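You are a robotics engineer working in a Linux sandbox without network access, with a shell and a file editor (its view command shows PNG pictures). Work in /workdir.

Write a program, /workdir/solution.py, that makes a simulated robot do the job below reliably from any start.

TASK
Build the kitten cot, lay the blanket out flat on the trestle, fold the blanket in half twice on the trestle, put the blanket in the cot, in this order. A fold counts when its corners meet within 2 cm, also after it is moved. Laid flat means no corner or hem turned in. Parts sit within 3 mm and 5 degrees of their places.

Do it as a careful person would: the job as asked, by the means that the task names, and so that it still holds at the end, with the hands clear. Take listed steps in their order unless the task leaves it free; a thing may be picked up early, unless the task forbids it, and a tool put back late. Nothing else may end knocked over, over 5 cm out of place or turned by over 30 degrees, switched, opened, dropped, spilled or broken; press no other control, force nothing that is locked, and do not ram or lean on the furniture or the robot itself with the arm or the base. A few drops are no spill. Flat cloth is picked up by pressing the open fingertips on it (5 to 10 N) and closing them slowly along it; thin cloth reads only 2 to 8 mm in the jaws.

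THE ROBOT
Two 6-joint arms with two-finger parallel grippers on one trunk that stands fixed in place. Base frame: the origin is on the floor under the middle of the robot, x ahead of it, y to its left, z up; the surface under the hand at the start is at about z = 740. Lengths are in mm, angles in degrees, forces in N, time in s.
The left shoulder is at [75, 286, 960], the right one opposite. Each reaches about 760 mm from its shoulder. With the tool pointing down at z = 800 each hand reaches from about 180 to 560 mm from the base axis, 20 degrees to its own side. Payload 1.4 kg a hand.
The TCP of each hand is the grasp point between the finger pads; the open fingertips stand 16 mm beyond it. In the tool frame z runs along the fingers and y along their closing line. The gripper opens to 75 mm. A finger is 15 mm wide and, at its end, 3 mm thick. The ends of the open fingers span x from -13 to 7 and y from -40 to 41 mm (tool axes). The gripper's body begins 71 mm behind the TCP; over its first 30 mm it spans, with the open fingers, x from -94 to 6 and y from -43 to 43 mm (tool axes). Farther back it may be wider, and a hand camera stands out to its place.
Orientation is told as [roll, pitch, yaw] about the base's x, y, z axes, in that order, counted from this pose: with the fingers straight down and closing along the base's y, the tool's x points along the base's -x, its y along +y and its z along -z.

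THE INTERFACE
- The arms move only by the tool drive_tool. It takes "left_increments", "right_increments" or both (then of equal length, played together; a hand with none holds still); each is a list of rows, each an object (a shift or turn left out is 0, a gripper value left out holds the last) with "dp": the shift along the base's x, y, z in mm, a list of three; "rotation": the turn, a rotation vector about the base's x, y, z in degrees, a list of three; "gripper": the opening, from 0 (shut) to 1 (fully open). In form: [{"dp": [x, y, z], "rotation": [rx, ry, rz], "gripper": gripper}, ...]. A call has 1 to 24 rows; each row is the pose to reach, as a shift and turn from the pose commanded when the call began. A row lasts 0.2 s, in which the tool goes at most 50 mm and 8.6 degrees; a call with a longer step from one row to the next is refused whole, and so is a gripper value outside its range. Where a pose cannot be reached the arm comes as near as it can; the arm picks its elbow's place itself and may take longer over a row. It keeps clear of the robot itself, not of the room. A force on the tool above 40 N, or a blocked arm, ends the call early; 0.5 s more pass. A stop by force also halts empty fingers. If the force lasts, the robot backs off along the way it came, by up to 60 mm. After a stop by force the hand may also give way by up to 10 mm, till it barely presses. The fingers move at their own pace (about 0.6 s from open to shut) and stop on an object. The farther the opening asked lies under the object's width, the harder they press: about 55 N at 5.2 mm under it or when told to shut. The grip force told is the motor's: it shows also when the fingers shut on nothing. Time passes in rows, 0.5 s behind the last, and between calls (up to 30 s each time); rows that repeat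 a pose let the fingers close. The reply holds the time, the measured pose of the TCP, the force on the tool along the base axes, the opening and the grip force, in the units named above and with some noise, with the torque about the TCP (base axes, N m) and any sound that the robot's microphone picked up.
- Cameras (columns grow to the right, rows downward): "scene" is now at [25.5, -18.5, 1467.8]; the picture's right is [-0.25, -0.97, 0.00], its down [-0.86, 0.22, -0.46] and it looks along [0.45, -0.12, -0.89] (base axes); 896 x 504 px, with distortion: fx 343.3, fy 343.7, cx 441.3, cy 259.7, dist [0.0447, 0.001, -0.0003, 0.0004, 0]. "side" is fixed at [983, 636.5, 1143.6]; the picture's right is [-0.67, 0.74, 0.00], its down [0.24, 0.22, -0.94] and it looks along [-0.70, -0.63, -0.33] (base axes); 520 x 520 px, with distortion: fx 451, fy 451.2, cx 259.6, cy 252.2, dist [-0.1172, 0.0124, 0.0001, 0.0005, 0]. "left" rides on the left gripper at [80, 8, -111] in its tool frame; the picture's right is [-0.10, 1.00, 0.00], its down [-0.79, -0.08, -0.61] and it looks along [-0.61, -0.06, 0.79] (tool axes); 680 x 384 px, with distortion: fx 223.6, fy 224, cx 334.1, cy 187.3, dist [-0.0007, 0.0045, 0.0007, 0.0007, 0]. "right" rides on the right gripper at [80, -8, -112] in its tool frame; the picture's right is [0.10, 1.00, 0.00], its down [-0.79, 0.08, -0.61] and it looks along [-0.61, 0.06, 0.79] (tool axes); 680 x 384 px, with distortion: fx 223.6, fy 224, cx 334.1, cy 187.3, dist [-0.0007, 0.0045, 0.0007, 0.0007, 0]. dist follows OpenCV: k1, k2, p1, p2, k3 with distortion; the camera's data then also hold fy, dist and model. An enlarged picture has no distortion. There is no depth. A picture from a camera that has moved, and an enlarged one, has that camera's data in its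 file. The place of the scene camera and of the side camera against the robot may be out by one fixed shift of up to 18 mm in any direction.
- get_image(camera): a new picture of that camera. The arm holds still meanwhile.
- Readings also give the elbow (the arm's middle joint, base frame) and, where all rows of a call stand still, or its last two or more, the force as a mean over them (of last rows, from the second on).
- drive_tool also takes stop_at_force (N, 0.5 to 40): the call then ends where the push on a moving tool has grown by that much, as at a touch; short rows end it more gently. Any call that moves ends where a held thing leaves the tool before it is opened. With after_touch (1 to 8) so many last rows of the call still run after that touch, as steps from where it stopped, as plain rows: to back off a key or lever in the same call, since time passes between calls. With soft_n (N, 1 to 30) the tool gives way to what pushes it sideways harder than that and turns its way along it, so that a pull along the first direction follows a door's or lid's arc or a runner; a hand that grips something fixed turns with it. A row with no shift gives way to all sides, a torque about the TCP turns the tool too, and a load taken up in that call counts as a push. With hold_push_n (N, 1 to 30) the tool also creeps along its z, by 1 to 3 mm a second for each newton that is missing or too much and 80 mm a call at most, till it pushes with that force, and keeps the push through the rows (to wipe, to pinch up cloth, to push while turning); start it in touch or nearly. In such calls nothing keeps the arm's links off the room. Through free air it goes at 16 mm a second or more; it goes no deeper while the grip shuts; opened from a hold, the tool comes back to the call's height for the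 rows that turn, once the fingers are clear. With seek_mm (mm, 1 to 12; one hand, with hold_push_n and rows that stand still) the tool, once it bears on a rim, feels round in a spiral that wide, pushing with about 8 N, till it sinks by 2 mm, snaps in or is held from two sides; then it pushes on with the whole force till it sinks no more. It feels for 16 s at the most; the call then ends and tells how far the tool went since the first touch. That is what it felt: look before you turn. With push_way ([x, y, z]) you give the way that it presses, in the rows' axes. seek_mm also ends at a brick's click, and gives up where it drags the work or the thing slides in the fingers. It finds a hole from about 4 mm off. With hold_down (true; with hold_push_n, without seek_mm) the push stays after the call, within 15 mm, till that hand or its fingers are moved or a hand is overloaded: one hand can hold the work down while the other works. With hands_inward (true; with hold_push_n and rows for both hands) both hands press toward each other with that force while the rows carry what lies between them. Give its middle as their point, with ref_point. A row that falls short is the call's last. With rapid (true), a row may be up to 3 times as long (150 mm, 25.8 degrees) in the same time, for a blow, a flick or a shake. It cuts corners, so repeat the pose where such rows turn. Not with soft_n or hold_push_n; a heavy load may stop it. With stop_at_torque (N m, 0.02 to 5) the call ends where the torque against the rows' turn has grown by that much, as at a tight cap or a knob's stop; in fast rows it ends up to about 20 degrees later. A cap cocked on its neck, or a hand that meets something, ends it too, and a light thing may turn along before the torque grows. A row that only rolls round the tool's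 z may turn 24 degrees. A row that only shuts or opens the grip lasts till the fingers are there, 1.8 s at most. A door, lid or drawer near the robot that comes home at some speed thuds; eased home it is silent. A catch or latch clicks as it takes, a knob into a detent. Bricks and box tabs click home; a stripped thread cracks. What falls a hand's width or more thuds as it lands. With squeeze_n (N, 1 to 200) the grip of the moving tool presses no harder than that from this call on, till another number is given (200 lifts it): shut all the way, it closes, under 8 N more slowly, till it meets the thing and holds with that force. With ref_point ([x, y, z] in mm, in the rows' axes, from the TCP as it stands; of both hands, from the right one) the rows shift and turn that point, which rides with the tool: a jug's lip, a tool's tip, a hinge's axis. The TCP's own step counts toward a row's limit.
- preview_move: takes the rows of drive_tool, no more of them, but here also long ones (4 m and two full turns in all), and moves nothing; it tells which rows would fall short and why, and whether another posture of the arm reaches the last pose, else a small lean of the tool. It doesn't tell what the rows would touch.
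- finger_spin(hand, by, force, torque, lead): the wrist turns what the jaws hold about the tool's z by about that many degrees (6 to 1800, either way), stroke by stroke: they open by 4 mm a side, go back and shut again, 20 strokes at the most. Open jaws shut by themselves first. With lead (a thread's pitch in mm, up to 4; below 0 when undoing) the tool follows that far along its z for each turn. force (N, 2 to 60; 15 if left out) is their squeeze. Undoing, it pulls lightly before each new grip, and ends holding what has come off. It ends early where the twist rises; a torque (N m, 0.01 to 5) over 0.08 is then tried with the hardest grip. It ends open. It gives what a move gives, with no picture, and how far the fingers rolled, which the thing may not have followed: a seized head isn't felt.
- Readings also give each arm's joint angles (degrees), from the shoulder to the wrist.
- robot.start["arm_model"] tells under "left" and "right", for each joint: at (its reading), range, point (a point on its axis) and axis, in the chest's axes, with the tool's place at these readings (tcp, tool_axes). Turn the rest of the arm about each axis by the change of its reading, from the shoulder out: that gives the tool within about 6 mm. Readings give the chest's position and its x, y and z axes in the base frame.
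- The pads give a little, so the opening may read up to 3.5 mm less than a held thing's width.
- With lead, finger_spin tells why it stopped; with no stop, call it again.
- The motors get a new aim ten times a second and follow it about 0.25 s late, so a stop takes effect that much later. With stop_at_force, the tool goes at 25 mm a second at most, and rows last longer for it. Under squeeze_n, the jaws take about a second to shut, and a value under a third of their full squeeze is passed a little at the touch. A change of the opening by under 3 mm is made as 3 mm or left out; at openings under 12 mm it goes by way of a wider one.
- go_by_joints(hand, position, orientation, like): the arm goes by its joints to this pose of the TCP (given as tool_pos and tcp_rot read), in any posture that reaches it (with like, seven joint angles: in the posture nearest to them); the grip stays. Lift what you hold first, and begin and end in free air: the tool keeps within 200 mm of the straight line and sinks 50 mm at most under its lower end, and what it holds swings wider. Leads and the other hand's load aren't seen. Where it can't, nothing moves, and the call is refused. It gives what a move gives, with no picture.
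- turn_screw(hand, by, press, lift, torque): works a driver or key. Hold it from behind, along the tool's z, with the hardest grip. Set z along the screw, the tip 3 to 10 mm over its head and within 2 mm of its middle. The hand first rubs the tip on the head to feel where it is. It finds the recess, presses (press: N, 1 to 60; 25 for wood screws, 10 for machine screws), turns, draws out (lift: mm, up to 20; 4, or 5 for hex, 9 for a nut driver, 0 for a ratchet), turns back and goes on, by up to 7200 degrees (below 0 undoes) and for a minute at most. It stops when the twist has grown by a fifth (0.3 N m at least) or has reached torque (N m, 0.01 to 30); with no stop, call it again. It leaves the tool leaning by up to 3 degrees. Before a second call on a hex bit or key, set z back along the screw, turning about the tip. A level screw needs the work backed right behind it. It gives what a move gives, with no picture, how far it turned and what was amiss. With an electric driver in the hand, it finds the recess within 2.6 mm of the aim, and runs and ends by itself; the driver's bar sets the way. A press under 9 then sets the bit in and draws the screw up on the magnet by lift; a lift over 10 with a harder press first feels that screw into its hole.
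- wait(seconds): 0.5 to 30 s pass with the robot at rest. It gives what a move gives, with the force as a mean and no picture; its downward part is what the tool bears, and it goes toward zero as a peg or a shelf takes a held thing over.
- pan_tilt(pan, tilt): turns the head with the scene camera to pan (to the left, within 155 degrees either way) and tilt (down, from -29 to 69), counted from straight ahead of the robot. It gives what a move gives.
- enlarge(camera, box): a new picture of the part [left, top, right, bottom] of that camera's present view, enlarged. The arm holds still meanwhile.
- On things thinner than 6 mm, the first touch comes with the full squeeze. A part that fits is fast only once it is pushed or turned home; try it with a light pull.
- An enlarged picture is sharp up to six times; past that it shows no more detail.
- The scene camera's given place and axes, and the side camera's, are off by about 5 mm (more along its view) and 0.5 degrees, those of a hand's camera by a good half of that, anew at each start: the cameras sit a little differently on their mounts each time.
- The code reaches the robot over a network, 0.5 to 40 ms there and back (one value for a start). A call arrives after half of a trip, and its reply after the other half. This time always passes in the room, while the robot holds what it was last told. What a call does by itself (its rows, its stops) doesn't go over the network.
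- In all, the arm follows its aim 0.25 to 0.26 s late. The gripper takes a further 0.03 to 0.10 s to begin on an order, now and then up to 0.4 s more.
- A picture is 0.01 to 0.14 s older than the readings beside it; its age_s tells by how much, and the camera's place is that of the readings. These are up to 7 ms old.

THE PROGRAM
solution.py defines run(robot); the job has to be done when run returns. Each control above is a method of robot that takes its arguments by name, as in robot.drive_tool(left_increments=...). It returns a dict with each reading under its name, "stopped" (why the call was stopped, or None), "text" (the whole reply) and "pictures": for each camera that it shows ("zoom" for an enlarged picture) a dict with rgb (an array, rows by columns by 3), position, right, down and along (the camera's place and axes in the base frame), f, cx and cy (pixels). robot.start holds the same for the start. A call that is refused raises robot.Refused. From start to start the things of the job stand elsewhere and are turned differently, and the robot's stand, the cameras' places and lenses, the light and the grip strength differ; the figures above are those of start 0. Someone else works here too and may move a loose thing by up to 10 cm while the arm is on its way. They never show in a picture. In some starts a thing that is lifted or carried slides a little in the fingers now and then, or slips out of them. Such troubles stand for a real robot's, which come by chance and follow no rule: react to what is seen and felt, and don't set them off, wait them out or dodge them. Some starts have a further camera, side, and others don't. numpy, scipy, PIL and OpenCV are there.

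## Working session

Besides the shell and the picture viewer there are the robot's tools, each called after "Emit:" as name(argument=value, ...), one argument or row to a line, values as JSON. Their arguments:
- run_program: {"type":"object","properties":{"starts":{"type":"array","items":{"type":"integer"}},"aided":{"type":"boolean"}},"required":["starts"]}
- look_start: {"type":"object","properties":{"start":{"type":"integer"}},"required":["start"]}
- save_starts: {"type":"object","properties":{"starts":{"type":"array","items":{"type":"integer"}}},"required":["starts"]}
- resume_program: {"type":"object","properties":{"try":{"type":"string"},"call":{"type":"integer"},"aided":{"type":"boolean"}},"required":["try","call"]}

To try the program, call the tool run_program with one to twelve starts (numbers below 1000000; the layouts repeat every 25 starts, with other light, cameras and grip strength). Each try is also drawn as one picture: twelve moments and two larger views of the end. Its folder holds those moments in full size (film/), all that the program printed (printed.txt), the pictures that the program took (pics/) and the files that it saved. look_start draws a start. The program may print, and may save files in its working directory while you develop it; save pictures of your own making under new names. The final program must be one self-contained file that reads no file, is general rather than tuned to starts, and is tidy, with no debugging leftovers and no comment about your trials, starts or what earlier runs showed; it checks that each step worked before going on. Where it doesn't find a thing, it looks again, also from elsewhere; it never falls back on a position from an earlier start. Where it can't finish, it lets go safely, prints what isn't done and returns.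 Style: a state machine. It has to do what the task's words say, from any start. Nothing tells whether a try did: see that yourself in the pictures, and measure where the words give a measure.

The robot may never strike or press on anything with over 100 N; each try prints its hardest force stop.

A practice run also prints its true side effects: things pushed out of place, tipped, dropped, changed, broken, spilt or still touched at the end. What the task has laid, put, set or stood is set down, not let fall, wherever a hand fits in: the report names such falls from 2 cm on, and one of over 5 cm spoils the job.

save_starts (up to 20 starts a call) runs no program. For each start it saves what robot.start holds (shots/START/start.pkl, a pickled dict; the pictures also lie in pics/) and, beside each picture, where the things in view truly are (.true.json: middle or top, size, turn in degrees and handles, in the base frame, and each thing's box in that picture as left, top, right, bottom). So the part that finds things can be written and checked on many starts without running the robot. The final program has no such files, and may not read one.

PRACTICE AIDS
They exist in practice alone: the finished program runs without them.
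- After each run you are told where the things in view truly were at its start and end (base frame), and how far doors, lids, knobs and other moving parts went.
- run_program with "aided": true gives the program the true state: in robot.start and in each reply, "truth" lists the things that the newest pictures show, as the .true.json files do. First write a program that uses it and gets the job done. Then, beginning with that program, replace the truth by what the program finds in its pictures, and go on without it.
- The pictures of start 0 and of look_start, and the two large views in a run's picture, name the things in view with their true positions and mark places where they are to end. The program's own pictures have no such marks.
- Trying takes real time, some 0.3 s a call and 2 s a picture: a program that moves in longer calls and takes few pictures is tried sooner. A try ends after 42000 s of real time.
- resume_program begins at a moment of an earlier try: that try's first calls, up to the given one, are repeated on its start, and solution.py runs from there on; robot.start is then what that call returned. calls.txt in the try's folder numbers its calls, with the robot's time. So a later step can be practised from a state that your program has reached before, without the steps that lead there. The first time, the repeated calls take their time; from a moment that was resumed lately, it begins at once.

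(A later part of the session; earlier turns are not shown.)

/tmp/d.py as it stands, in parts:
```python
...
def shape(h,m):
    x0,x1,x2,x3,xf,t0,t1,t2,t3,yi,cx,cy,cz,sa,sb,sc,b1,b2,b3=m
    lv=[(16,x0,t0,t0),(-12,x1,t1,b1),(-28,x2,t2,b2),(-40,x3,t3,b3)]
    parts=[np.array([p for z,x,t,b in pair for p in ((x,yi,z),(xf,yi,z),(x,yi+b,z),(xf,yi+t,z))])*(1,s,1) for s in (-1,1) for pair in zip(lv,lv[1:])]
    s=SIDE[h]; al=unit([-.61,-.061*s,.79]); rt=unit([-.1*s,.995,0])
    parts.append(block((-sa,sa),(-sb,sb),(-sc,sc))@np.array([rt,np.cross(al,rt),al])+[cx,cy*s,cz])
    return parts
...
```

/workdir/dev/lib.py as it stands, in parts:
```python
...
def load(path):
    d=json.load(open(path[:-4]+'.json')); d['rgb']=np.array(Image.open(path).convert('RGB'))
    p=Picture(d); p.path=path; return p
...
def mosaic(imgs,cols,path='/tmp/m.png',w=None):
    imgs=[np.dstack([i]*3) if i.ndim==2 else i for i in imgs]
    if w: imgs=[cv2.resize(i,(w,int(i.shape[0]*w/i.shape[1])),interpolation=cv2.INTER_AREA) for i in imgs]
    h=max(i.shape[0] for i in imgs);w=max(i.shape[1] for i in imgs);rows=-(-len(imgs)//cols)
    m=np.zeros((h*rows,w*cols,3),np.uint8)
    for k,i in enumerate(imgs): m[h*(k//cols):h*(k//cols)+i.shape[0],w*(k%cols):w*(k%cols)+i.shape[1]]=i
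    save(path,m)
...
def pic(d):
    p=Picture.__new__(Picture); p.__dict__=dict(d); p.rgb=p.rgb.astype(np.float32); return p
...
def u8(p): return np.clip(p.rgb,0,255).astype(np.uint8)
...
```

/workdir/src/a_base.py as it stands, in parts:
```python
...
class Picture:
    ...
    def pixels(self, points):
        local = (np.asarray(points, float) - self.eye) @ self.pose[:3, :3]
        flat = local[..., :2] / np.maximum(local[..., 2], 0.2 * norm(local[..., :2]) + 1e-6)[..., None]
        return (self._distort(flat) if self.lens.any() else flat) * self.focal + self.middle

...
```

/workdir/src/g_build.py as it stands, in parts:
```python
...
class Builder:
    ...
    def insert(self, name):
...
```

```bash
cd /workdir; cat dev/lib.py; cat dev/sum.py; cat dev/l1.sh; cat dev/pics.py
```

```text
import glob,json,os,sys,pickle,time
for _f in sorted(glob.glob('/workdir/src/*.py')):
    exec(compile(open(_f).read(),_f,'exec'))
from PIL import Image
np.set_printoptions(precision=1,suppress=True,linewidth=170)
def load(path):
    d=json.load(open(path[:-4]+'.json')); d['rgb']=np.array(Image.open(path).convert('RGB'))
    p=Picture(d); p.path=path; return p
def save(path,img): Image.fromarray(np.asarray(img).astype(np.uint8)).save(path)
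def mosaic(imgs,cols,path='/tmp/m.png',w=None):
    imgs=[np.dstack([i]*3) if i.ndim==2 else i for i in imgs]
    if w: imgs=[cv2.resize(i,(w,int(i.shape[0]*w/i.shape[1])),interpolation=cv2.INTER_AREA) for i in imgs]
    h=max(i.shape[0] for i in imgs);w=max(i.shape[1] for i in imgs);rows=-(-len(imgs)//cols)
    m=np.zeros((h*rows,w*cols,3),np.uint8)
    for k,i in enumerate(imgs): m[h*(k//cols):h*(k//cols)+i.shape[0],w*(k%cols):w*(k%cols)+i.shape[1]]=i
    save(path,m)
def label(img,t,at=(4,14)):
    cv2.putText(img,str(t),at,0,0.5,(0,0,0),3);cv2.putText(img,str(t),at,0,0.5,(255,255,0),1);return img
def truth(s):
    d={}
    for s2 in (s%25,s%25+25):
        for f in glob.glob(f'/workdir/shots/{s2}/pics/*.true.json'):
            for o in json.load(open(f))['things']: d[o['name']]=o
    return d
import re
def start_no(): return int(re.search(r'start(\d+)',os.getcwd()).group(1))
def log(*a):
    with open('log.txt','a') as f: print(*a,file=f)
class Spy:
    """dev wrapper: logs every call and keeps truth"""
    def __init__(s,robot):
        s._r=robot; s.start=robot.start; s.Refused=robot.Refused; s.T={o['name']:o for o in robot.start.get('truth',[])}; s.n=0; s.t0=time.time()
        s.f=open('calls.pkl','wb'); SPY[0]=s; s.t=0; pickle.dump(robot.start,open('start.pkl','wb')); open('src.txt','w').write(''.join(open(f).read() for f in sorted(glob.glob('/workdir/src/*.py'))))
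    def __getattr__(s,name):
        def call(**k):
            r=getattr(s._r,name)(**k); s.n+=1; s.t=r.get('t',s.t)
            s.T.update({o['name']:o for o in r.get('truth',[])})
            pickle.dump((s.n,name,k,{a:b for a,b in r.items() if a!='pictures'},time.time()-s.t0),s.f); s.f.flush()
            extra=[l for l in r['text'].split('\n') if not re.match(r'(t:|left_|right_|chest|head pan|taken|\S+ joints allow|[\d.]+ times)',l)]
            if extra or r['stopped']: log('   #',s.n,name,r.get('t'),extra)
            return r
        return call
def box(c,size,yaw=0):
    return np.array([np.array(c)+turn(EZ,yaw)@(np.array(s)*size/2) for s in itertools.product((-1,1),repeat=3)])
def calls(d):
    out=[];f=open(d+'/calls.pkl','rb')
    try:
        while True: out.append(pickle.load(f))
    except Exception: return out
def pic(d):
    p=Picture.__new__(Picture); p.__dict__=dict(d); p.rgb=p.rgb.astype(np.float32); return p
def draw(p,parts,pose,img=None,col=(255,255,0),covers=()):
    img=u8(p) if img is None else img
    for u in outline(p,parts,pose,covers)[1]: cv2.circle(img,tuple((u*16).astype(int)),12,col,-1,cv2.LINE_AA,4)
    return img

def u8(p): return np.clip(p.rgb,0,255).astype(np.uint8)
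SPY=[None]; _k=[0]
def fmt(x):
    if isinstance(x,(float,np.floating)): return f'{x:.2f}'
    return str(x)
def trace(*a,show=None,img=None,outline=None,hands=(),board=None,pose=None,keep=None,quiet=False,grips=None,stage=None,job=None):
    s=SPY[0]
    if quiet: return
    if s is None: print(*map(fmt,a)); return
    tag=''
    if keep is not None and KEEP[0]:
        pk=lambda p: {**p.__dict__,'rgb':u8(p)}
        pickle.dump(([pk(p) for p in keep[0]],*keep[1:],dict(s.T)),open(f'k{s.n:03d}.pkl','wb'))
    if board and s.T:
        if pose is None: s.get_image(camera='scene')
        if board in s.T:
            o=s.T[board]; c=s.T['kitten cot'] if 'kitten cot' in s.T else s.T['cot']; C=frame(turn(EZ,c['yaw']),at_height(c.get('centre',c.get('top')),740)); mid=(0,0,o['size'][2]/2)
            t=apply(inverse(C),o['centre'])
            if pose is None: a+=('TRUE',t-apply(SEATS[board],mid),wrap(o['yaw']-c['yaw']),o['tilt'])
            else: a+=('ERR',apply(pose,mid)-t,wrap(heading(pose[:3,0])-o['yaw']+c['yaw']))
    if outline is not None:
        img=show_outline(outline,s.T); pickle.dump((s.n,outline.points,s.T.get('blanket')),open(f'o{s.n:03d}.pkl','wb'))
    if stage:
        c,f=stage; p=c.rig.close_up(np.array([e+turn(EZ,f.way)@v for e in f.ends.values() for v in block((50,-f.length/2-50),(-40,40),[0])]),0); C=np.array(s.T['blanket']['own_corners'],float); A=turn(EZ,f.way); tips={h:tip(c.rig.pose(h)) for h in HANDS}
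        pickle.dump(({**p.__dict__,'rgb':u8(p)},C,f,tips,{h:c.rig.joints(h) for h in HANDS}),open(f's{s.n:03d}.pkl','wb')); i=lambda v:np.round(v).astype(int).tolist()
        for h in HANDS:
            near=C[np.abs((C-f.ends[h])@A[:,1])<90]; near=near[np.argsort(near[:,2])]
            a+=(h[0],'tip',i((tips[h]-f.ends[h])@A),'off',i((tips[h]-tip(c.rig.goal[h]))@A),'z',c.rig.goal[h][:3,2]@A,'C',i((near-f.ends[h])@A))
        img=cv2.resize(u8(p),(p.size[0]*400//p.size[1],400),interpolation=cv2.INTER_AREA)
    if job:
        j,st=job; c=j.cloth; tag={'FOLD_ONCE':'FLAT','FOLD_TWICE':'1','TUCK_IN':'2','WITHDRAW':'COT'}.get(st.name)
        if tag and not j.setbacks:
            try: j.outline=j.outline or c.look(); fold_state(c,j.outline,tag)
            except Exception as e: why(e)
        tag=''; checkpoint(j.rig,j,st)
        if st.name in HALT: raise SystemError('halt')
    if grips:
        rig,nips=grips; ims=[cv2.resize(np.asarray(s.enlarge(camera=h,box=[250,130,430,270])['pictures']['zoom']['rgb']).astype(np.uint8),(360,280)) for h in nips]; img=np.concatenate(ims,1)
        if 'blanket' in s.T:
            C=np.array(s.T['blanket']['own_corners'])
            for h,n in nips.items():
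                d=C-tip(rig.pose(h)); d=d[np.argsort(norm(d))]; d=d[norm(d)<max(norm(d[0])+1,70)]; a+=('CORNER',(d@turn(EZ,n.closing+180*(n.back<0))).astype(int).tolist())
    if hands and VERBOSE[0]:
        ims=[np.asarray(s.get_image(camera=h)['pictures'][h]['rgb']).astype(np.uint8) for h in hands if h in s.start['pictures']]
        ims=[cv2.resize(i[120:384,190:490],(575,506),interpolation=cv2.INTER_CUBIC) if i.shape[0]==384 else cv2.resize(i,(506,506)) if i.shape[0]==520 else cv2.resize(i[:,150:750],(600,506)) for i in ims]
        img=np.concatenate(ims,1)
    if (outline is not None or hands) and 'blanket' in s.T: a=a+('TRUE',np.array(s.T['blanket']['own_corners']).astype(int).tolist(),s.T['blanket'].get('lies_open'))
    if show is not None or img is not None:
        _k[0]+=1; tag=f'd{_k[0]:03d}_{a[0]}.jpg'.replace(' ','_'); Image.fromarray(draw(*show) if img is None else img).save(tag,quality=88)
    log(f'[{s.n} t={s.t} r={time.time()-s.t0:.0f}]',*map(fmt,a),tag)
def show_outline(o,T=None,marks=()):
    p=o.picture; im=u8(p)
    for u in p.pixels(o.points[::2]): cv2.circle(im,tuple((u*16).astype(int)),10,(255,255,0),-1,cv2.LINE_AA,4)
    for t in o.tips():
        u=p.pixels(t.point); cv2.circle(im,tuple(u.astype(int)),5,(0,255,255),1); label(im,f'{t.score:.2f}',tuple(p.pixels(t.point-22*toward(t.inward)).astype(int)-(14,-4)))
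    if T is not None and 'blanket' in T:
        for i,c in enumerate(T['blanket']['own_corners']):
            u=p.pixels(c).astype(int); cv2.drawMarker(im,tuple(u),(255,255,255),cv2.MARKER_CROSS,12,1); cv2.putText(im,str(i),tuple(u+(5,-5)),0,0.7,(255,255,255),2)
    for m in marks: cv2.drawMarker(im,tuple(p.pixels(m).astype(int)),(0,0,255),cv2.MARKER_TILTED_CROSS,10,2)
    return im

VERBOSE=[True]; KEEP=[False]
import traceback
def guard(f):
    def run(robot):
        try: f(Spy(robot))
        except Exception as e:
            tb=traceback.extract_tb(e.__traceback__); log('EXC',repr(e)[:300],[(t.name,t.lineno) for t in tb[1:]])
    return run
class Ideal:
    """offline robot: goes exactly where told"""
    class Refused(Exception): pass
    def __init__(s,pan=-4):
        s.P={h:rest_pose(h,2) for h in HANDS}; s.G={h:75. for h in HANDS}; s.t=0; s.rows=[]
        a=turn(EZ,pan)@turn(EY,55)
        s.start=s.r(); s.start['pictures']={'scene':dict(rgb=np.zeros((504,896,3)),position=[27,-3,1468],right=-a[:,1],down=-a[:,2],along=a[:,0],f=343,cx=448,cy=252)}
        for h in HANDS:
            R=s.P[h][:3,:3]; sd=SIDE[h]; s.start['pictures'][h]=dict(rgb=np.zeros((384,680,3)),position=apply(s.P[h],(80,8*sd,-111)),right=R@[-.1*sd,1,0],down=R@[-.79,-.08*sd,-.61],along=R@[-.61,-.06*sd,.79],f=224,cx=340,cy=192)
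    def r(s):
        d={'stopped':None,'t':s.t,'text':''}
        for h in HANDS:
            d[h+'_tool_pos']=s.P[h][:3,3].copy(); d[h+'_tcp_rot']=Rotation.from_matrix(s.P[h][:3,:3]@DOWN).as_euler('xyz',True); d[h+'_finger_gap']=max(s.G[h],8); d[h+'_contact_force']=[0,0,0]
        return d
    def drive_tool(s,**k):
        for h in HANDS:
            if h+'_increments' in k:
                rows=k[h+'_increments']; P=s.P[h]; n=len(rows)
                for row in rows:
                    s.P[h]=frame(turn(row.get('rotation',[0,0,0]))@P[:3,:3],P[:3,3]+row['dp']); s.G[h]=row.get('gripper',s.G[h]/75)*75; s.rows.append((h,s.P[h]))
        s.t+=0.2*n+0.5
        return s.r()
def offline(s):
    L=pickle.load(open('/workdir/dev/layouts.pkl','rb'))[s]
    g=Rig(Ideal(heading(L['table'][:3,0])-4)); sc=Scene(g)
    sc.table,sc.table_size,sc.cot,sc.rack,sc.leaflet=L['table'],np.array([740.,1380]),L['cot'],L['rack'],L['leaflet']
    sc.boards={n:sc.rack@RACK_SLOT[n] for n in BOARDS}; sc.expect_blanket(truth(s)['blanket']['corners'])
    return g,sc
def sub(f,a,b):
    f='/workdir/src/'+[x for x in os.listdir('/workdir/src') if x.startswith(f)][0]; s=open(f).read(); assert s.count(a)==1,(f,s.count(a),a); open(f,'w').write(s.replace(a,b))
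def prepared(robot):
    """dev: survey, cached per start number"""
    g=Rig(robot); sc=Scene(g); f=f'/workdir/dev/cache/{start_no()}.pkl'
    if os.path.exists(f):
        d=pickle.load(open(f,'rb')); sc.__dict__.update(d['scene']); g.gains,g.correction=d['gains'],d['correction']
        for h in HANDS: g.calibration[h]=Calibration(h,d['cal'][h]); g.goal[h]=g.pose(h)
        g.reading=robot.pan_tilt(pan=d['pan'],tilt=55); sc.rest(which=2); g.look()
    else:
        sc.survey(); pan=[c[2]['pan'] for c in calls('.') if c[1]=='pan_tilt'][-1]
        pickle.dump(dict(scene={k:v for k,v in sc.__dict__.items() if k!='rig'},gains=g.gains,correction=g.correction,cal={h:g.calibration[h].values for h in HANDS},pan=pan),open(f,'wb'))
    return g,sc
def cut(f,a,b,new):
    f='/workdir/src/'+[x for x in os.listdir('/workdir/src') if x.startswith(f)][0]; s=open(f).read(); i=s.index(a); j=s.index(b,i) if b else len(s); open(f,'w').write(s[:i]+new+s[j:])

class Replay:
    """feeds a recorded try back to the program"""
    class Refused(Exception): pass
    def __init__(s,d,start):
        s.C=calls(d); s.files=sorted(f for f in glob.glob(d+'/pics/*.png') if not os.path.basename(f).startswith('000')); s.n=0; s.T={}
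        s.files.sort(key=lambda f:int(os.path.basename(f).split('_')[0]))
        f=d+'/start.pkl'
        s.start=pickle.load(open(f if os.path.exists(f) else f'/workdir/shots/{start}/start.pkl','rb'))
    def __getattr__(s,name):
        def call(**k):
            if s.n>=len(s.C): raise EOFError
            c=s.C[s.n]; s.n+=1; assert c[1]==name,(s.n,c[1],name)
            r=dict(c[3]); s.T.update({o['name']:o for o in r.get('truth',[])})
            if name in ('enlarge','get_image'):
                f=s.files.pop(0); d=json.load(open(f[:-4]+'.json')); d['rgb']=np.array(Image.open(f).convert('RGB'))
                r['pictures']={'zoom' if name=='enlarge' else k['camera']:d}
            return r
        return call
def checkpoint(g,*objs):
    r=g.robot; g.robot=None; rd=g.reading; g.reading={a:b for a,b in rd.items() if a!='pictures'}
    pickle.dump((g,)+objs,open(f'cp{r.n}.pkl','wb')); g.robot=r; log('checkpoint',r.n)
def restore(robot,path):
    o=pickle.load(open(path,'rb')); o[0].robot=robot; robot.start['pictures']={'scene':0,'left':0,'right':0,**pickle.load(open(os.path.dirname(path)+'/start.pkl','rb'))['pictures']}; return o

def why(e): log('TROUBLE',str(e)[:150],[(t.name,t.lineno) for t in traceback.extract_tb(e.__traceback__)[1:]])

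VARY={}; _rng=np.random.default_rng(os.getpid())
def vary():
    for k,v in VARY.items(): P[k]=v[_rng.integers(len(v))]
def film(c,hand='right'):
    t=tip(c.rig.pose(hand)); m=(t+at_height(SPY[0].T['blanket']['centre'] if t[2]>1100 and t[1]>-250 else c.scene.cot[:3,3],770))/2
    p=c.rig.close_up(m+block((-190,190),(-190,190),[0]),0); return cv2.resize(u8(p),(p.size[0]*270//p.size[1],270),interpolation=cv2.INTER_AREA)

HALT=[]
def fold_state(c,o,tag):
    """offsets from the bottom corner: along the long side outward, across outward, height"""
    C=np.array(SPY[0].T['blanket']['own_corners'],float); way=c.way() if tag!='COT' else heading(c.scene.cot[:3,0]); R=rectangle(o,way); sides=norm(np.roll(R,-1,0)-R).astype(int)
    u=unit(R[1]+R[0]-R[2]-R[3]); A=np.array([u,np.cross(EZ,u),EZ]).T; rel=lambda i,j:((C[c.ids[i]]-at_height(C[c.ids[j]],740))@A).round().astype(int).tolist()
    if tag=='FLAT': c.ids=[int(np.argmin(norm(C-r))) for r in R]; D=(C[c.ids]-R)[:,:2]; log('FOLD0',sides,norm(D-np.median(D,0)).astype(int),C[c.ids,2].astype(int)-740,SPY[0].T['blanket']['lies_open']); return R
    if tag=='1': log('FOLD1',sides,'A',rel(3,2),'B',rel(0,1))
    else: log('FOLD'+tag,sides,rel(0,1),rel(3,1),rel(2,1),'max',int(max(norm((a-b)[:2]) for a in C for b in C)))
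    ps=[c.rig.close_up(R[k]+block((-75,45),(-60,60),[10])+(0,15*s,0),0) for k,s in ((1,1),(2,-1))[:1+(tag=='1')]] if tag!='COT' else [c.rig.close_up(C.mean(0)+block((-60,60),(-60,60),[0]),0)]
    pickle.dump((tag,[{**p.__dict__,'rgb':u8(p)} for p in [o.picture]+ps],R,C[c.ids]),open(f'z{SPY[0].n:03d}.pkl','wb')); trace('zoom',img=np.concatenate([cv2.resize(u8(p),(500,500),interpolation=cv2.INTER_AREA) for p in ps],1))
    return R
def whole(robot,first='FETCH_BOARD'):
    g,sc=prepared(robot); j=Job(robot); j.rig,j.scene,j.home=g,sc,sc.cot; j.builder,j.cloth=Builder(g,sc),Cloth(g,sc); j.spreader,j.folder=Spreader(j.cloth),Folder(j.cloth)
    j.run(State[first]); return j
def again(robot,run,call):
    g,j,st=restore(robot,f'/workdir/runs/{run}_start{start_no()}/cp{call}.pkl'); j.begun[st]-=1; return j,st
import sys,glob,re
short={'FETCH_BOARD':'f','PASS_BOARD':'p','INSERT_BOARD':'i','CHECK_BOARD':'c','MAKE_ROOM':'R','SPREAD':'S','FOLD_ONCE':'1','FOLD_TWICE':'2','TUCK_IN':'T','WITHDRAW':'W'}
for d in sorted(glob.glob(f'/workdir/runs/{sys.argv[1]}_start*'),key=lambda d:int(d.split('start')[1])):
    L=open(d+'/log.txt').read().split('\n'); seq=''; more=[]; t=0
    for l in L:
        m=re.search(r't=([\d.]+) r=\d+\] STATE (\w+)',l)
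        if m: t=int(float(m[1])); seq+=short.get(m[2],'('+m[2].lower()+')')+(f'@{t} ' if m[2] in('MAKE_ROOM','FOLD_ONCE') else '')
        if l.startswith(('TROUBLE','EXC')): seq+='!'; more.append(re.sub(r"[()' ]",'',l[l.find('[('):]).replace('run,','').join([l[8:l.find('[(')][:75]+' ',''])[:190])
        if l.startswith('FOLD'): more.append(l.replace(', ',','))
    print(d.split('start')[1],seq,t)
    if len(sys.argv)>2: more=[m for m in more if re.search(sys.argv[2],m)]
    for m in more: print('     ',m)
#!/bin/sh
# usage: l1.sh run start [width]
grep -v "] hand \|calibration \|postures\|] cot \[\|] leaflet \[\|] rack \[" /workdir/runs/$1_start$2/log.txt | sed 's/np.float64//g; s/array//g; s/ d0*\([0-9]*\)_[a-z_0-9]*.jpg/ d\1/; s/, /,/g; s/  */ /g; s/\[ /[/g; s/ \]/]/g; s/^\[\([0-9]*\) t=\([0-9]*\)[0-9.]* r=[0-9]*\]/\1 \2s/' | cut -c1-${3:-200}
# usage: pics.py run starts kinds cols width [first last]
import sys; sys.path.insert(0,'/workdir/dev')
from lib import *
run,starts,kinds,cols,w=sys.argv[1:6]; fs=[]
for s in starts.split(','):
    f=sorted(x for k in kinds.split(',') for x in glob.glob(f'/workdir/runs/{run}_start{s}/d*_{k}.jpg'))
    fs+=f[slice(*[int(x) if x!='-' else None for x in sys.argv[6:8]])] if len(sys.argv)>6 else f
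w=int(w); ims=[]
for f in fs:
    i=np.array(Image.open(f)); k=min(w/i.shape[1],w*.5625/i.shape[0]); ims.append(label(cv2.resize(i,None,fx=k,fy=k,interpolation=cv2.INTER_AREA),f.split('start')[1][:-4]))
mosaic(ims,int(cols))
```

```bash
cd /workdir; ls /tmp/a.py && cp /tmp/a.py dev/seq.py; cat dev/seq.py; python3 dev/seq.py 055 1 | cut -c1-420 | head -60; python3 dev/sum.py 055 FOLD
```

```text
/tmp/a.py
import glob,re,sys,numpy as np
for d in sorted(glob.glob(f'runs/{sys.argv[1]}_start*'),key=lambda d:int(d.split('start')[1])):
    span=0; out=[]; gaps={}; seq=[]
    for l in open(d+'/log.txt'):
        m=re.search(r'\] spot \[\s*([-\d.]+)\s+([-\d.]+).*\] \S+ \S+ (\d+)',l)
        if m: sx,ru=float(m[1]),int(m[3])
        if '] pinched' in l:
            for h,g in re.findall(r"\('([lr])', ([\d.]+)",l): gaps[h]=float(g)
            ds=[int(np.linalg.norm(eval(x)[0])) for x in re.findall(r'CORNER (\[\[.*?\]\])',l)]
            seq.append('+'.join(f"{h}{float(g):.0f}/{k}" for (h,g),k in zip(re.findall(r"\('([lr])', ([\d.]+)",l),ds)))
        m=re.search(r'\] taut \S+ (\S+)',l)
        if m: span=float(m[1]); seq.append(f'<{span:.0f}>')
        if 'STATE SPREAD' in l: seq.append('|')
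        if 'STATE FOLD_ONCE' in l: break
        m=re.search(r'\] blanket \S+ TRUE (\[\[.*\]\]) (\S+)',l)
        if m and span:
            C=np.array(eval(m[1])); C=C[np.argsort(C[:,0])]
            if 460<span<505 and float(m[2])>0.75: out.append((int(span),(C[2:,0]-(sx+190+ru)).astype(int).tolist(),(C[:2,0]).tolist()))
            seq[-1]+=m[2][1:]
            span=0
    print(d[14:],sx,ru,out)
    if len(sys.argv)>2: print('      ',' '.join(seq)[:900])
0 409.8 20 [(474, [-109, -33], [239, 268]), (468, [-96, -69], [246, 249]), (483, [-84, -69], [242, 251]), (479, [-88, -45], [246, 259]), (479, [-67, -56], [244, 245]), (483, [-56, -48], [251, 253])]
       | r7/74 l4/33 <491>.28 | r4/4 l7/20 <491>.38 | l4/35+r4/105 <484>.65 l3/50 <563>.56 l5/6 <516>.39 r2/31 <351>.51 r0/42 r3/18 <662>.38 l2/9 | l4/6 r7/11 <606>.47 l4/15 <355> |.37 r8/110 l4/21 <484>.38 r4/13 <474>.84 | l4/14+r4/12 <469>.83 | l6/13+r6/11 <484>.83 | l5/10+r4/22 <480>.86 | l4/9+r4/12 <480>.85 | l4/15+r7/22 <484>.86 |
1 433.7 35 [(493, [-71, -22], [261, 298]), (474, [-42, -35], [277, 277])]
       | r6/38 l4/9 <591>.50 l4/20 <493>.90 | l3/8+r6/18 <474>.91 |
2 475.4 50 [(479, [-58, -45], [311, 338]), (482, [-97, -49], [326, 346]), (482, [-37, -26], [314, 327])]
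       | r6/15 l2/8 <634>.44 r5/33 <326>.32 | l2/8 r4/5 <634>.51 r4/9 <479>.90 r4/21 <648>.54 l5/13 <483>.84 | l4/37 r5/3 <625>.41 l5/9 <483>.98 |
4 417.4 45 [(500, [-116, -18], [258, 264]), (496, [-55, -17], [265, 265]), (495, [-55, -42], [258, 271])]
       | r5/13 l2/10 <652>.49 l4/12 <500>.92 l4/10 <649>.51 r4/16 <496>.96 l4/14 <637>.54 r5/16 | l4/20 r4/26 <637>.51 r5/19 <495>.90 | | | r4/188 l4/46 <433>.33 r5/15 <299>.51 r0/52 r4/11 <607>.56 l4/14 <459>.82 r5/44 <605>.51 r2/24 | r5/82 l5/14 <503>.34 r5/10 <484>.45 r5/6 <654>.37 r4/57 <502>.26 r4/19 <633>.20 l3/33 | r12/87 | r12/90 | r5/77 | r8/21 | r8/11 | r10/23 | r13/79 | r9/44 l4/21 <560>.48 r3/20 <496>.42 
5 411.3 50 [(495, [-187, -29], [257, 269]), (490, [-52, -20], [256, 264])]
       | r5/26 l6/39 <569>.52 r3/2 <507>.77 r4/5 <609>.45 l2/10 <348>.54 l2/88 <626>.52 r3/11 | l6/63 r4/14 <524>.44 r5/13 <357>.37 r0/156 r3/16 <598>.38 l5/7 <381>.63 r0/52 r7/11 <639>.54 r5/108 | l6/96 r3/7 <483>.34 l4/26 <402>.57 r3/50 <598>.53 l3/19 <398> |.23 r12/23 | r9/48 | r8/25 | r3/53 l4/5 <525>.46 r3/10 <496>.76 r3/10 <649>.41 l3/3 <491>.97 |
7 440.0 50 [(474, [-32, -31], [282, 293]), (466, [-72, -66], [288, 289]), (475, [-47, -30], [285, 291]), (471, [-63, -39], [295, 295])]
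       | l8/63 r5/35 <512>.40 r4/9 <460>.32 r3/1 <570>.48 r4/2 <453>.32 r3/15 <592>.23 r4/41 | r3/4 l3/5 <648>.52 l3/11 <457>.92 | l3/2+r8/1 <475>.93 | l3/7+r4/6 <466>.87 | l4/4+r4/8 <476>.94 | l4/13+r0/48 r3/5 <472>.90 |
9 404.6 5 [(491, [-16, -14], [249, 267]), (481, [-33, -11], [244, 254]), (477, [-23, -20], [251, 256]), (484, [-30, -18], [246, 255]), (461, [-41, -33], [272, 282])]
       | r4/13 l7/35 <603>.45 r4/8 <499>.68 r4/11 <615>.40 l3/35 <293>.40 r4/10 <599>.49 l3/17 | r3/73 l6/8 <571>.53 l2/32 <392>.38 r0/78 r7/65 <600>.51 l2/16 <490>.41 l3/23 <587>.42 r4/9 | r3/80 l3/34 <571>.60 r4/8 <491>.88 | l2/17+r4/8 <481>.88 | l3/12+r4/12 <478>.89 l7/80 <545>.50 r4/10 <428>.39 r0/48 r4/10 <565>.44 l4/13 <484>.90 r3/38 | l4/8+r6/11 | r12/60 l8/1 <479>.22 | r4/111 l8/5 <531>.43 l3/11 <538>.38 l6/1
10 406.5 10 [(497, [-8, 7], [254, 254]), (477, [-57, -56], [247, 262]), (478, [-33, -20], [249, 254]), (492, [-20, 0], [250, 251])]
       | l7/80 r3/7 <538>.50 l4/4 <497>.95 | l2/13+r4/6 <477>.84 | l6/2+r3/21 <478>.90 | l2/9 r5/35 <645>.51 r4/4 <487>.32 r4/30 <584>.28 | l6/2 r2/5 <635>.48 l5/4 <493>.93 |
11 471.9 45 []
       | r7/53 | r6/64 l6/6 <588>.53 r2/5 <519>.88 l3/16 <636>.47 l5/12 <495>.38 r2/6 <657>.54 l2/10 | r7/123 | r11/39 | r11/60 | r13/45 | r8/44 | r9/45 | r11/53 | r9/67 | r8/101 | r12/103 | r0/98 r10/74 | r7/52 l4/5 <555>.42 r2/16 <352>.29
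13 420.9 15 [(496, [-23, -13], [274, 276]), (493, [-19, -9], [270, 271])]
       | r7/12 l9/17 <517>.45 r2/15 <517>.37 r4/68 <516>.24 | r4/9 l6/6 <631>.50 r2/17 <496>.94 | l2/11+r4/13 <493>.89 |
14 420.9 15 []
       
19 410.8 15 [(468, [-35, -31], [249, 260]), (478, [-59, -24], [254, 258]), (477, [-81, -27], [256, 258]), (487, [-34, 2], [247, 265])]
       | r7/5 l4/3 <628>.53 r3/17 <469>.88 | l3/4+r7/4 <479>.87 | l4/3+r3/19 <478>.88 r3/27 <320>.53 r3/18 <652>.44 r4/11 <457>.60 r4/12 <655>.45 l2/9 | r4/84 l4/11 <557>.45 r2/9 <487>.92 |
0 fppicfppicR@192 SSS!S!SSSSSSS1@965 !1@969 !1@972 !1@975 !1@979 !1@982 ! 982
      FOLD0 [387 515 380 519] [9 0 0 1] [6 3 3 9] 1.0
1 f!fppicfppicR@224 SSS1@383 2TW 502
      FOLD0 [393 518 390 514] [5 1 5 6] [15  3  3  3] 0.99
      FOLD1 [199 519 197 520] A [16,7,25] B [8,3,9]
      FOLD2 [202 283 200 261] [7,3,9] [37,-5,5] [20,-24,19] max 37
      FOLDCOT [198 323 160 259] [125,141,36] [128,134,31] [133,123,53] max 187
2 fppicfpicR@162 SSSS1@572 2TW 706
      FOLD0 [397 510 395 515] [9 3 7 9] [20  3  3 19] 1.0
      FOLD1 [199 530 199 521] A [19,10,6] B [12,-4,4]
      FOLD2 [209 290 202 261] [12,-4,3] [49,-28,8] [30,-49,24] max 57
      FOLDCOT [408 248 297 203] [30,283,32] [75,260,35] [-32,-76,3] max 364
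4 fppicfppicR@216 S!SS!S!S!S!S!S!S!S!S!S!S!S 1349
5 fpicfppicR@174 S!S!S!S!S!S!SS1@1173 !1@1184 !1@1196 !1@1209 !1@1221 !1@1233 ! 1233
      FOLD0 [395 509 397 517] [10  3  4  2] [11  3  3 10] 1.0
7 fppicfppicR@207 S!SSSSSS1@754 2TW 880
      FOLD0 [397 514 391 511] [6 0 0 6] [ 7  3  3 11] 0.99
      FOLD1 [196 537 198 517] A [27,30,15] B [20,11,12]
      FOLD2 [204 288 228 259] [19,13,3] [16,26,19] [-129,-75,19] max 177
      FOLDCOT [398 267 213 330] [0,16,31] [25,28,37] [-71,-252,3] max 295
9 fppicfppicR@191 S!S!SSS!S!SSS!SSS!S!S! 2178
10 fppppicfppicR@253 SSSSSS1@693 2TW 821
      FOLD0 [387 508 399 514] [ 2  2 10  9] [ 6  3  4 17] 0.99
      FOLD1 [199 531 192 510] A [28,11,8] B [20,25,3]
      FOLD2 [207 267 202 260] [19,24,5] [18,23,15] [18,2,19] max 30
      FOLDCOT [199 315 177 263] [132,144,31] [133,137,38] [138,133,64] max 194
11 fpicfppi!pppicR@329 S!S!S!S!S!S!S!S!S!S!S!S!S!S 1078
13 fppicfppi!picR@223 SSSS1@518 2TW 645
      FOLD0 [391 515 391 515] [16  2  1  2] [22  3  9  3] 0.98
      FOLD1 [189 533 200 519] A [20,13,17] B [13,6,3]
      FOLD2 [195 265 204 257] [15,6,3] [3,14,29] [6,-5,29] max 19
      FOLDCOT [184 274 209 264] [35,2,31] [36,12,37] [31,3,52] max 38
14 fppicfp!p!p!p!p!p!p!p!p!p!p!p!p!p! 356
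19 fppicfppicR@192 SSS!SS1@618 2TW 751
      FOLD0 [395 513 398 519] [ 1  1  6 10] [ 5  3  3 11] 1.0
      FOLD1 [189 525 196 524] A [20,20,11] B [5,8,19]
      FOLD2 [200 278 210 263] [7,10,9] [33,8,10] [14,-11,18] max 34
      FOLDCOT [206 290 188 261] [166,170,31] [180,171,31] [168,164,43] max 248
```

```bash
cd /workdir; for s in 1 2 7 10 13 19; do echo "== $s"; sh dev/l1.sh 055 $s 330 | awk '/STATE FOLD_ONCE/{f=1} /STATE TUCK/{f=0} f' | grep -v "checkpoint\|misfit\|zoom\|STATE\| fold {" | sed 's/ z \[[^]]*\]//g; s/\[44,16,8,0.5,0,12,5\]//' | awk '/stage/{n++; if(n%4==1||n%4==3) next} {print}' | cut -c1-230; done
```

```text
== 1
 # 220 drive_tool 389.4 ['stops so far: 1,the hardest at 40 N']
 # 221 drive_tool 390.7 ['stops so far: 1,the hardest at 40 N']
221 390s pressed [(([1.3,1.4,2.]),([-0.2,-0.2,-1.])),(([-0.2, 0.1,-0.4]),([-0. ,-0.1,-1.]))] 
 # 222 drive_tool 398.1 ['stops so far: 1,the hardest at 40 N']
 # 223 drive_tool 399.6 ['stops so far: 1,the hardest at 40 N']
225 399s pinched  [('l',3.5,([-10, 8, 43])),('r',2.6,([-16, -4, 44]))] CORNER [[5,-12,1]] CORNER [[-6,-16,20]] d34
 # 226 drive_tool 403.6 ['stops so far: 1,the hardest at 40 N']
227 403s blanket 0.55 TRUE [[248,185,929],[495,217,743],[492,-291,743],[234,-301,941]] 0.66 d35
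227 403s moves {'left': ([29.6,10.1, 0.]),'right': ([38.1,21.7, 0.])} 
 # 228 drive_tool 405.8 ['stops so far: 1,the hardest at 40 N']
 # 230 drive_tool 408.8 ['stops so far: 1,the hardest at 40 N']
231 408s stage l tip [-78,-18,97] off [4,0,2] C [[-1,5,3],[-78,-32,101]] r tip [-85,15,95] off [-2,-3,0] C [[1,3,3],[-84,-8,114]] d37
 # 232 drive_tool 411.1 ['stops so far: 1,the hardest at 40 N']
234 411s stage l tip [-21,-18,18] off [0,0,1] C [[-1,5,3],[-20,-34,21]] r tip [-20,20,17] off [1,2,0] C [[1,3,3],[-16,4,42]] d39
 # 235 drive_tool 414.9 ['stops so far: 1,the hardest at 40 N']
 # 236 drive_tool 416.9 ['stops so far: 1,the hardest at 40 N']
237 416s blanket 0.52 TRUE [[502,201,765],[495,217,743],[492,-291,743],[495,-299,749]] 0.51 d40
FOLD1 [199 519 197 520] A [16,7,25] B [8,3,9]
 # 240 drive_tool 427.3 ['stops so far: 1,the hardest at 40 N']
 # 241 drive_tool 431.6 ['stops so far: 1,the hardest at 40 N']
 # 242 drive_tool 433.3 ['stops so far: 1,the hardest at 40 N']
242 433s pressed [(([-1.2,-0.5, 1.1]),([-0. ,-0.1,-1.])),(([-1.3, 0.5, 2.9]),([0.4, 0.3,-0.9]))] 
 # 243 drive_tool 440.6 ['stops so far: 1,the hardest at 40 N']
 # 244 drive_tool 442.5 ['stops so far: 1,the hardest at 40 N']
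246 442s pinched  [('l',5.8,([0,11,36])),('r',6.1,([-6, 7,36]))] CORNER [[6,3,4],[4,17,32]] CORNER [[93,96,4]] d42
 # 247 drive_tool 447.7 ['stops so far: 1,the hardest at 40 N']
248 447s blanket 0.36 TRUE [[494,186,1005],[469,175,988],[480,-129,743],[483,-136,749]] 0.32 d43
248 447s moves {'left': ([-11.3,-37.8, 0.]),'right': ([-6.3,-38.4, 0.])} 
 # 249 drive_tool 450.6 ['stops so far: 1,the hardest at 40 N']
 # 251 drive_tool 454.1 ['stops so far: 1,the hardest at 40 N']
252 454s stage l tip [-102,-26,132] off [3,-8,-2] C [[1,-6,3],[8,-3,9],[-96,-31,135],[-110,-2,143]] r tip [-113,23,137] off [-8,5,4] C [] d45
 # 253 drive_tool 457.1 ['stops so far: 1,the hardest at 40 N']
 # 255 drive_tool 458.2 ['stops so far: 1,the hardest at 40 N']
256 458s stage l tip [-18,-24,19] off [3,-6,-4] C [[0,-4,2],[7,-1,8],[-39,-11,23],[-9,-29,25]] r tip [-23,25,27] off [-2,7,4] C [] d47
 # 257 drive_tool 462.1 ['stops so far: 1,the hardest at 40 N']
 # 258 drive_tool 464.7 ['stops so far: 1,the hardest at 40 N']
259 464s blanket 0.28 TRUE [[475,-166,745],[456,-149,759],[480,-129,743],[483,-136,749]] 0.26 d48
FOLD2 [202 283 200 261] [7,3,9] [37,-5,5] [20,-24,19] max 37
== 2
291 580s pressed [(([-1.5, 0.7, 2.6]),([-0.1,-0.1,-1.])),(([0.4,1.3,0.3]),([0.1,-0.1,-1.]))] 
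295 588s pinched  [('l',3.6,([-12, 8, 43])),('r',3.8,([-11, -2, 39]))] CORNER [[-1,-3,17]] CORNER [[4,-3,21]] d47
297 593s blanket 0.58 TRUE [[528,-371,743],[268,-368,945],[264,117,947],[518,140,743]] 0.71 d48
297 593s moves {'left': ([26.6, 8.2, 0.]),'right': ([47.4,10.6, 0.])} 
301 598s stage l tip [-83,-17,95] off [1,1,-1] C [[2,17,3],[-77,-14,117]] r tip [-82,18,95] off [1,0,-1] C [[6,15,3],[-78,8,115]] d50
304 600s stage l tip [-21,-18,19] off [0,0,2] C [[2,17,3],[-8,-10,39]] r tip [-23,18,18] off [-2,0,1] C [[6,15,3],[-14,17,42]] d52
307 606s blanket 0.53 TRUE [[528,-371,743],[524,-383,744],[527,121,746],[517,140,743]] 0.52 d53
FOLD1 [199 530 199 521] A [19,10,6] B [12,-4,4]
312 624s pressed [(([1.1,-0.3, 2.8]),([0.1,-0.2,-1.])),(([-2.1, 2.2, 4.7]),([0.3, 0.2,-0.9]))] 
316 633s pinched  [('l',4.3,([2, 9,38])),('r',4.6,([-8,10,38]))] CORNER [[-5,-4,-2],[-6,5,18]] CORNER [[94,107,-2]] d55
318 639s blanket 0.36 TRUE [[522,-167,743],[518,-178,744],[504,147,1008],[490,135,989]] 0.33 d56
318 639s moves {'left': ([-10.1,-34.7, 0.]),'right': ([-1.8,-36.5, 0.])} 
322 645s stage l tip [-102,-26,135] off [4,-8,1] C [[-16,9,3],[-4,4,4],[-105,-28,132],[-123,-10,143]] r tip [-111,26,142] off [-6,8,7] C [] d58
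326 649s stage l tip [-15,-27,29] off [6,-9,6] C [[-13,10,3],[-1,6,7],[-17,-29,28],[-42,-18,36]] r tip [-23,31,27] off [-2,13,4] C [] d60
329 656s blanket 0.28 TRUE [[523,-170,743],[519,-182,743],[493,-218,748],[473,-198,764]] 0.28 d61
FOLD2 [209 290 202 261] [12,-4,3] [49,-28,8] [30,-49,24] max 57
== 7
371 762s pressed [(([1. ,-0.6, 3.8]),([-0.5,-0.3,-0.8])),(([0.5,-0.3, 3.]),([0.1,-0.3,-0.9]))] 
375 771s pinched  [('l',5.7,([-8, 9,42])),('r',3.8,([-12, -1, 42]))] CORNER [[-14,-12,-6]] CORNER [[-13,-19,-2]] d62
377 775s blanket 0.55 TRUE [[265,-423,919],[510,-403,743],[471,104,743],[222,56,921]] 0.67 d63
377 775s moves {'left': ([16.6, 3.4, 0.]),'right': ([24.2,11.3, 0.])} 
381 781s stage l tip [-83,-23,98] off [0,-5,2] C [[1,10,3],[-93,-52,94]] r tip [-82,19,94] off [1,1,-1] C [[3,8,3],[-87,-1,88]] d65
385 784s stage l tip [-19,-20,20] off [2,-2,3] C [[-2,11,3],[-15,-52,14]] r tip [-22,20,16] off [-1,2,-1] C [[0,7,3],[-31,4,15]] d67
388 790s blanket 0.53 TRUE [[524,-423,752],[511,-404,743],[468,105,743],[500,81,755]] 0.51 d68
FOLD1 [196 537 198 517] A [27,30,15] B [20,11,12]
393 804s pressed [(([-0.2,-1. , 1.4]),([0. ,-0.2,-1.])),(([-1.6, 0.2, 1.7]),([0.2, 0.1,-1.]))] 
397 814s pinched  [('l',2.7,([6, 9,37])),('r',6.1,([-10, 7, 39]))] CORNER [[4,22,24],[-18,-16,-33]] CORNER [[87,123,-35]] d70
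399 819s blanket 0.36 TRUE [[516,-203,752],[500,-188,743],[399,123,858],[490,120,1004]] 0.36 d71
399 819s moves {'left': ([8.2,-21.6, 0.]),'right': ([8.2,-55.7, 0.])} 
403 826s stage l tip [-104,-20,137] off [2,-2,1] C [[-13,-19,3],[3,-4,12],[-122,4,144]] r tip [-110,22,141] off [-4,4,6] C [[-174,87,20]] d73
407 829s stage l tip [-20,-18,24] off [1,0,1] C [[0,-4,3],[-15,-20,3],[-46,-6,33]] r tip [-22,19,24] off [-1,1,1] C [] d75
410 836s blanket 0.29 TRUE [[519,-205,743],[503,-189,743],[405,-76,759],[532,-200,759]] 0.28 d76
FOLD2 [204 288 228 259] [19,13,3] [16,26,19] [-129,-75,19] max 177
== 10
364 700s pressed [(([2.4,0.3,2.8]),([-0.3,-0.3,-0.9])),(([0.5, 1.8,-1.5]),([-0.1, 0. ,-1.]))] 
368 709s pinched  [('l',4.0,([-8, 6,44])),('r',4.0,([-16, 0, 43]))] CORNER [[3,-3,11]] CORNER [[-2,-11,30]] d59
370 713s blanket 0.51 TRUE [[473,211,744],[246,160,942],[262,-312,953],[512,-297,743]] 0.65 d60
370 713s moves {'left': ([12.1,14.8, 0.]),'right': ([32.8,18.7, 0.])} 
374 718s stage l tip [-82,-19,96] off [1,-1,1] C [[3,14,4],[-72,-29,109]] r tip [-84,21,95] off [-2,3,0] C [[7,11,3],[-83,12,128]] d62
378 722s stage l tip [-20,-17,18] off [1,1,1] C [[0,13,5],[-7,-26,29]] r tip [-22,19,17] off [-1,1,0] C [[8,11,3],[-24,7,49]] d64
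381 727s blanket 0.51 TRUE [[472,213,744],[486,186,748],[540,-314,743],[513,-297,743]] 0.50 d65
FOLD1 [199 531 192 510] A [28,11,8] B [20,25,3]
386 745s pressed [(([0.7,-0.7, 0.7]),([0. ,-0.1,-1.])),(([-0.2, 1.3, 3.6]),([0.3, 0.2,-0.9]))] 
390 754s pinched  [('l',5.9,([4,11,40])),('r',7.8,([-8, 7,37]))] CORNER [[-2,-5,5],[-1,21,14]] CORNER [[84,106,8]] d67
392 760s blanket 0.38 TRUE [[450,190,995],[480,202,997],[516,-131,743],[488,-118,743]] 0.34 d68
392 760s moves {'left': ([-3.5,-39. , 0.]),'right': ([-6.3,-50.9, 0.])} 
396 766s stage l tip [-102,-29,135] off [4,-11,2] C [[-14,-20,3],[2,7,3],[-115,-7,140],[-100,-36,144]] r tip [-109,28,141] off [-4,10,7] C [] d70
400 770s stage l tip [-19,-24,19] off [2,-6,-4] C [[-14,-23,2],[1,3,8],[-40,-9,19],[-14,-28,30]] r tip [-22,27,27] off [-1,9,4] C [] d72
403 776s blanket 0.27 TRUE [[489,-133,759],[510,-130,755],[511,-131,745],[485,-115,743]] 0.27 d73
FOLD2 [207 267 202 260] [19,24,5] [18,23,15] [18,2,19] max 30
== 13
 # 331 drive_tool 524.7 ['stops so far: 1,the hardest at 43 N']
 # 332 drive_tool 525.4 ['stops so far: 1,the hardest at 43 N']
 # 333 drive_tool 527.0 ['stops so far: 1,the hardest at 43 N']
333 527s pressed [(([1.2,0.8,1.5]),([-0.3,-0.3,-0.9])),(([-0. ,-0.2,-0.1]),([-0. ,-0.2,-1.]))] 
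 # 334 drive_tool 534.3 ['stops so far: 1,the hardest at 43 N']
 # 335 drive_tool 535.9 ['stops so far: 1,the hardest at 43 N']
337 535s pinched  [('l',3.4,([-8, 9,43])),('r',4.0,([-12, -2, 44]))] CORNER [[10,-6,0]] CORNER [[-4,-13,20]] d57
 # 338 drive_tool 539.8 ['stops so far: 1,the hardest at 43 N']
339 539s blanket 0.55 TRUE [[250,235,927],[497,246,749],[484,-260,743],[236,-240,943]] 0.68 d58
339 539s moves {'left': ([39.5,-7.4, 0.]),'right': ([20.3, 0.6, 0.])} 
 # 340 drive_tool 542.0 ['stops so far: 1,the hardest at 43 N']
 # 342 drive_tool 545.0 ['stops so far: 1,the hardest at 43 N']
343 545s stage l tip [-78,-19,95] off [5,-1,0] C [[0,1,9],[-71,-35,97]] r tip [-80,19,96] off [2,1,1] C [[3,1,3],[-76,4,118]] d60
 # 344 drive_tool 547.5 ['stops so far: 1,the hardest at 43 N']
 # 346 drive_tool 548.4 ['stops so far: 1,the hardest at 43 N']
347 548s stage l tip [-20,-19,18] off [1,-1,1] C [[0,1,10],[-11,-35,21]] r tip [-22,19,17] off [-1,1,0] C [[7,2,3],[-16,4,42]] d62
 # 348 drive_tool 552.4 ['stops so far: 1,the hardest at 43 N']
 # 349 drive_tool 554.9 ['stops so far: 1,the hardest at 43 N']
350 554s blanket 0.52 TRUE [[509,231,757],[496,251,748],[488,-260,743],[494,-273,743]] 0.51 d63
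FOLD1 [189 533 200 519] A [20,13,17] B [13,6,3]
 # 353 drive_tool 565.1 ['stops so far: 1,the hardest at 43 N']
 # 354 drive_tool 568.2 ['stops so far: 1,the hardest at 43 N']
 # 355 drive_tool 570.0 ['stops so far: 1,the hardest at 43 N']
355 570s pressed [(([0.8,0.1,0.6]),([0.1,-0.2,-1.])),(([-2.2,-0.5, 5.6]),([0.5, 0.3,-0.8]))] 
 # 356 drive_tool 577.3 ['stops so far: 1,the hardest at 43 N']
 # 357 drive_tool 579.3 ['stops so far: 1,the hardest at 43 N']
359 579s pinched  [('l',3.7,([6, 9,39])),('r',6.2,([-5, 6,36]))] CORNER [[2,4,6],[1,23,19]] CORNER [[99,107,9]] d65
 # 360 drive_tool 584.9 ['stops so far: 1,the hardest at 43 N']
363 584s blanket 0.36 TRUE [[496,190,1007],[475,183,995],[493,-115,743],[499,-126,743]] 0.32 d66
363 584s moves {'left': ([3.4,-24.5, 0.]),'right': ([2.7,-40.7, 0.])} 
 # 364 drive_tool 587.8 ['stops so far: 1,the hardest at 43 N']
 # 366 drive_tool 591.4 ['stops so far: 1,the hardest at 43 N']
367 591s stage l tip [-102,-24,138] off [4,-6,3] C [[11,3,3],[0,-3,3],[-92,-29,143],[-101,-9,152]] r tip [-109,23,140] off [-3,5,5] C [] d68
 # 368 drive_tool 594.2 ['stops so far: 1,the hardest at 43 N']
 # 370 drive_tool 595.2 ['stops so far: 1,the hardest at 43 N']
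371 595s stage l tip [-19,-20,24] off [2,-2,1] C [[4,-5,3],[17,2,4],[-8,-26,28],[-26,-9,33]] r tip [-22,23,25] off [-1,5,2] C [] d70
 # 372 drive_tool 599.0 ['stops so far: 1,the hardest at 43 N']
 # 373 drive_tool 601.6 ['stops so far: 1,the hardest at 43 N']
374 601s blanket 0.27 TRUE [[510,-117,769],[491,-121,769],[496,-115,743],[503,-129,743]] 0.26 d71
FOLD2 [195 265 204 257] [15,6,3] [3,14,29] [6,-5,29] max 19
== 19
323 626s pressed [(([-0.5,-0.1, 3.]),([-0.3,-0.3,-0.9])),(([2.2,-1.9, 1.9]),([-0.2, 0.1,-1.]))] 
327 635s pinched  [('l',3.0,([-8, 5,45])),('r',3.6,([-9,-6,43]))] CORNER [[6,-9,4]] CORNER [[0,-1,-1]] d54
329 639s blanket 0.58 TRUE [[485,102,743],[238,67,936],[268,-401,926],[518,-407,743]] 0.69 d55
329 639s moves {'left': ([31. , 0.4, 0.]),'right': ([28.1, 6. , 0.])} 
333 644s stage l tip [-79,-20,97] off [5,-2,1] C [[0,9,3],[-78,-33,104]] r tip [-78,18,97] off [6,0,1] C [[4,6,3],[-73,20,97]] d57
336 646s stage l tip [-20,-20,19] off [1,-2,2] C [[0,9,3],[-16,-33,25]] r tip [-21,19,18] off [0,1,1] C [[4,6,3],[-14,22,17]] d59
339 653s blanket 0.52 TRUE [[484,103,743],[505,84,751],[526,-411,759],[518,-406,743]] 0.50 d60
FOLD1 [189 525 196 524] A [20,20,11] B [5,8,19]
344 670s pressed [(([-0.2,-0.3, 1.9]),([0. ,-0.2,-1.])),(([0.1,-1.4, 3.7]),([0.2, 0.1,-1.]))] 
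348 680s pinched  [('l',4.2,([5, 8,34])),('r',4.4,([-9, 9,40]))] CORNER [[1,-5,8],[5,16,11]] CORNER [[97,97,2]] d62
350 685s blanket 0.33 TRUE [[463,104,992],[486,105,992],[502,-207,760],[494,-204,743]] 0.33 d63
350 685s moves {'left': ([-0.9,-31.8, 0.]),'right': ([-8.6,-43.4, 0.])} 
354 691s stage l tip [-104,-23,138] off [2,-5,4] C [[-1,-15,3],[2,-7,20],[-108,-12,141],[-102,-32,148]] r tip [-111,27,141] off [-5,9,6] C [] d65
358 695s stage l tip [-16,-27,25] off [5,-9,2] C [[0,-14,2],[6,-3,9],[-25,-21,26],[-9,-35,36]] r tip [-23,27,28] off [-2,9,5] C [] d67
361 702s blanket 0.28 TRUE [[483,-223,758],[504,-240,750],[503,-214,749],[492,-208,743]] 0.27 d68
FOLD2 [200 278 210 263] [7,10,9] [33,8,10] [14,-11,18] max 34
```

```bash
cd /workdir; cat > /tmp/b.py <<'E'
import sys; sys.path.insert(0,'/workdir/dev')
from lib import *
import lib,__main__
ims=[]
for s in sys.argv[1].split(','):
    fs=sorted(glob.glob(f'runs/055_start{s}/s[0-9]*.pkl'))
    for k in map(int,sys.argv[2].split(',')):
        d,C,f,tips,J=pickle.load(open(fs[k],'rb')); p=pic(d); im=u8(p)
        for c in C: cv2.drawMarker(im,tuple(p.pixels(c).astype(int)),(255,255,255),cv2.MARKER_CROSS,10,1)
        print(im.shape); k=min(700/im.shape[1],480/im.shape[0]); ims.append(cv2.resize(im,None,fx=k,fy=k,interpolation=cv2.INTER_AREA))
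mosaic(ims,2)
E
python3 /tmp/b.py 2 1,3,5,7
```

```text
(506, 896, 3)
(506, 896, 3)
(506, 896, 3)
(506, 896, 3)
```

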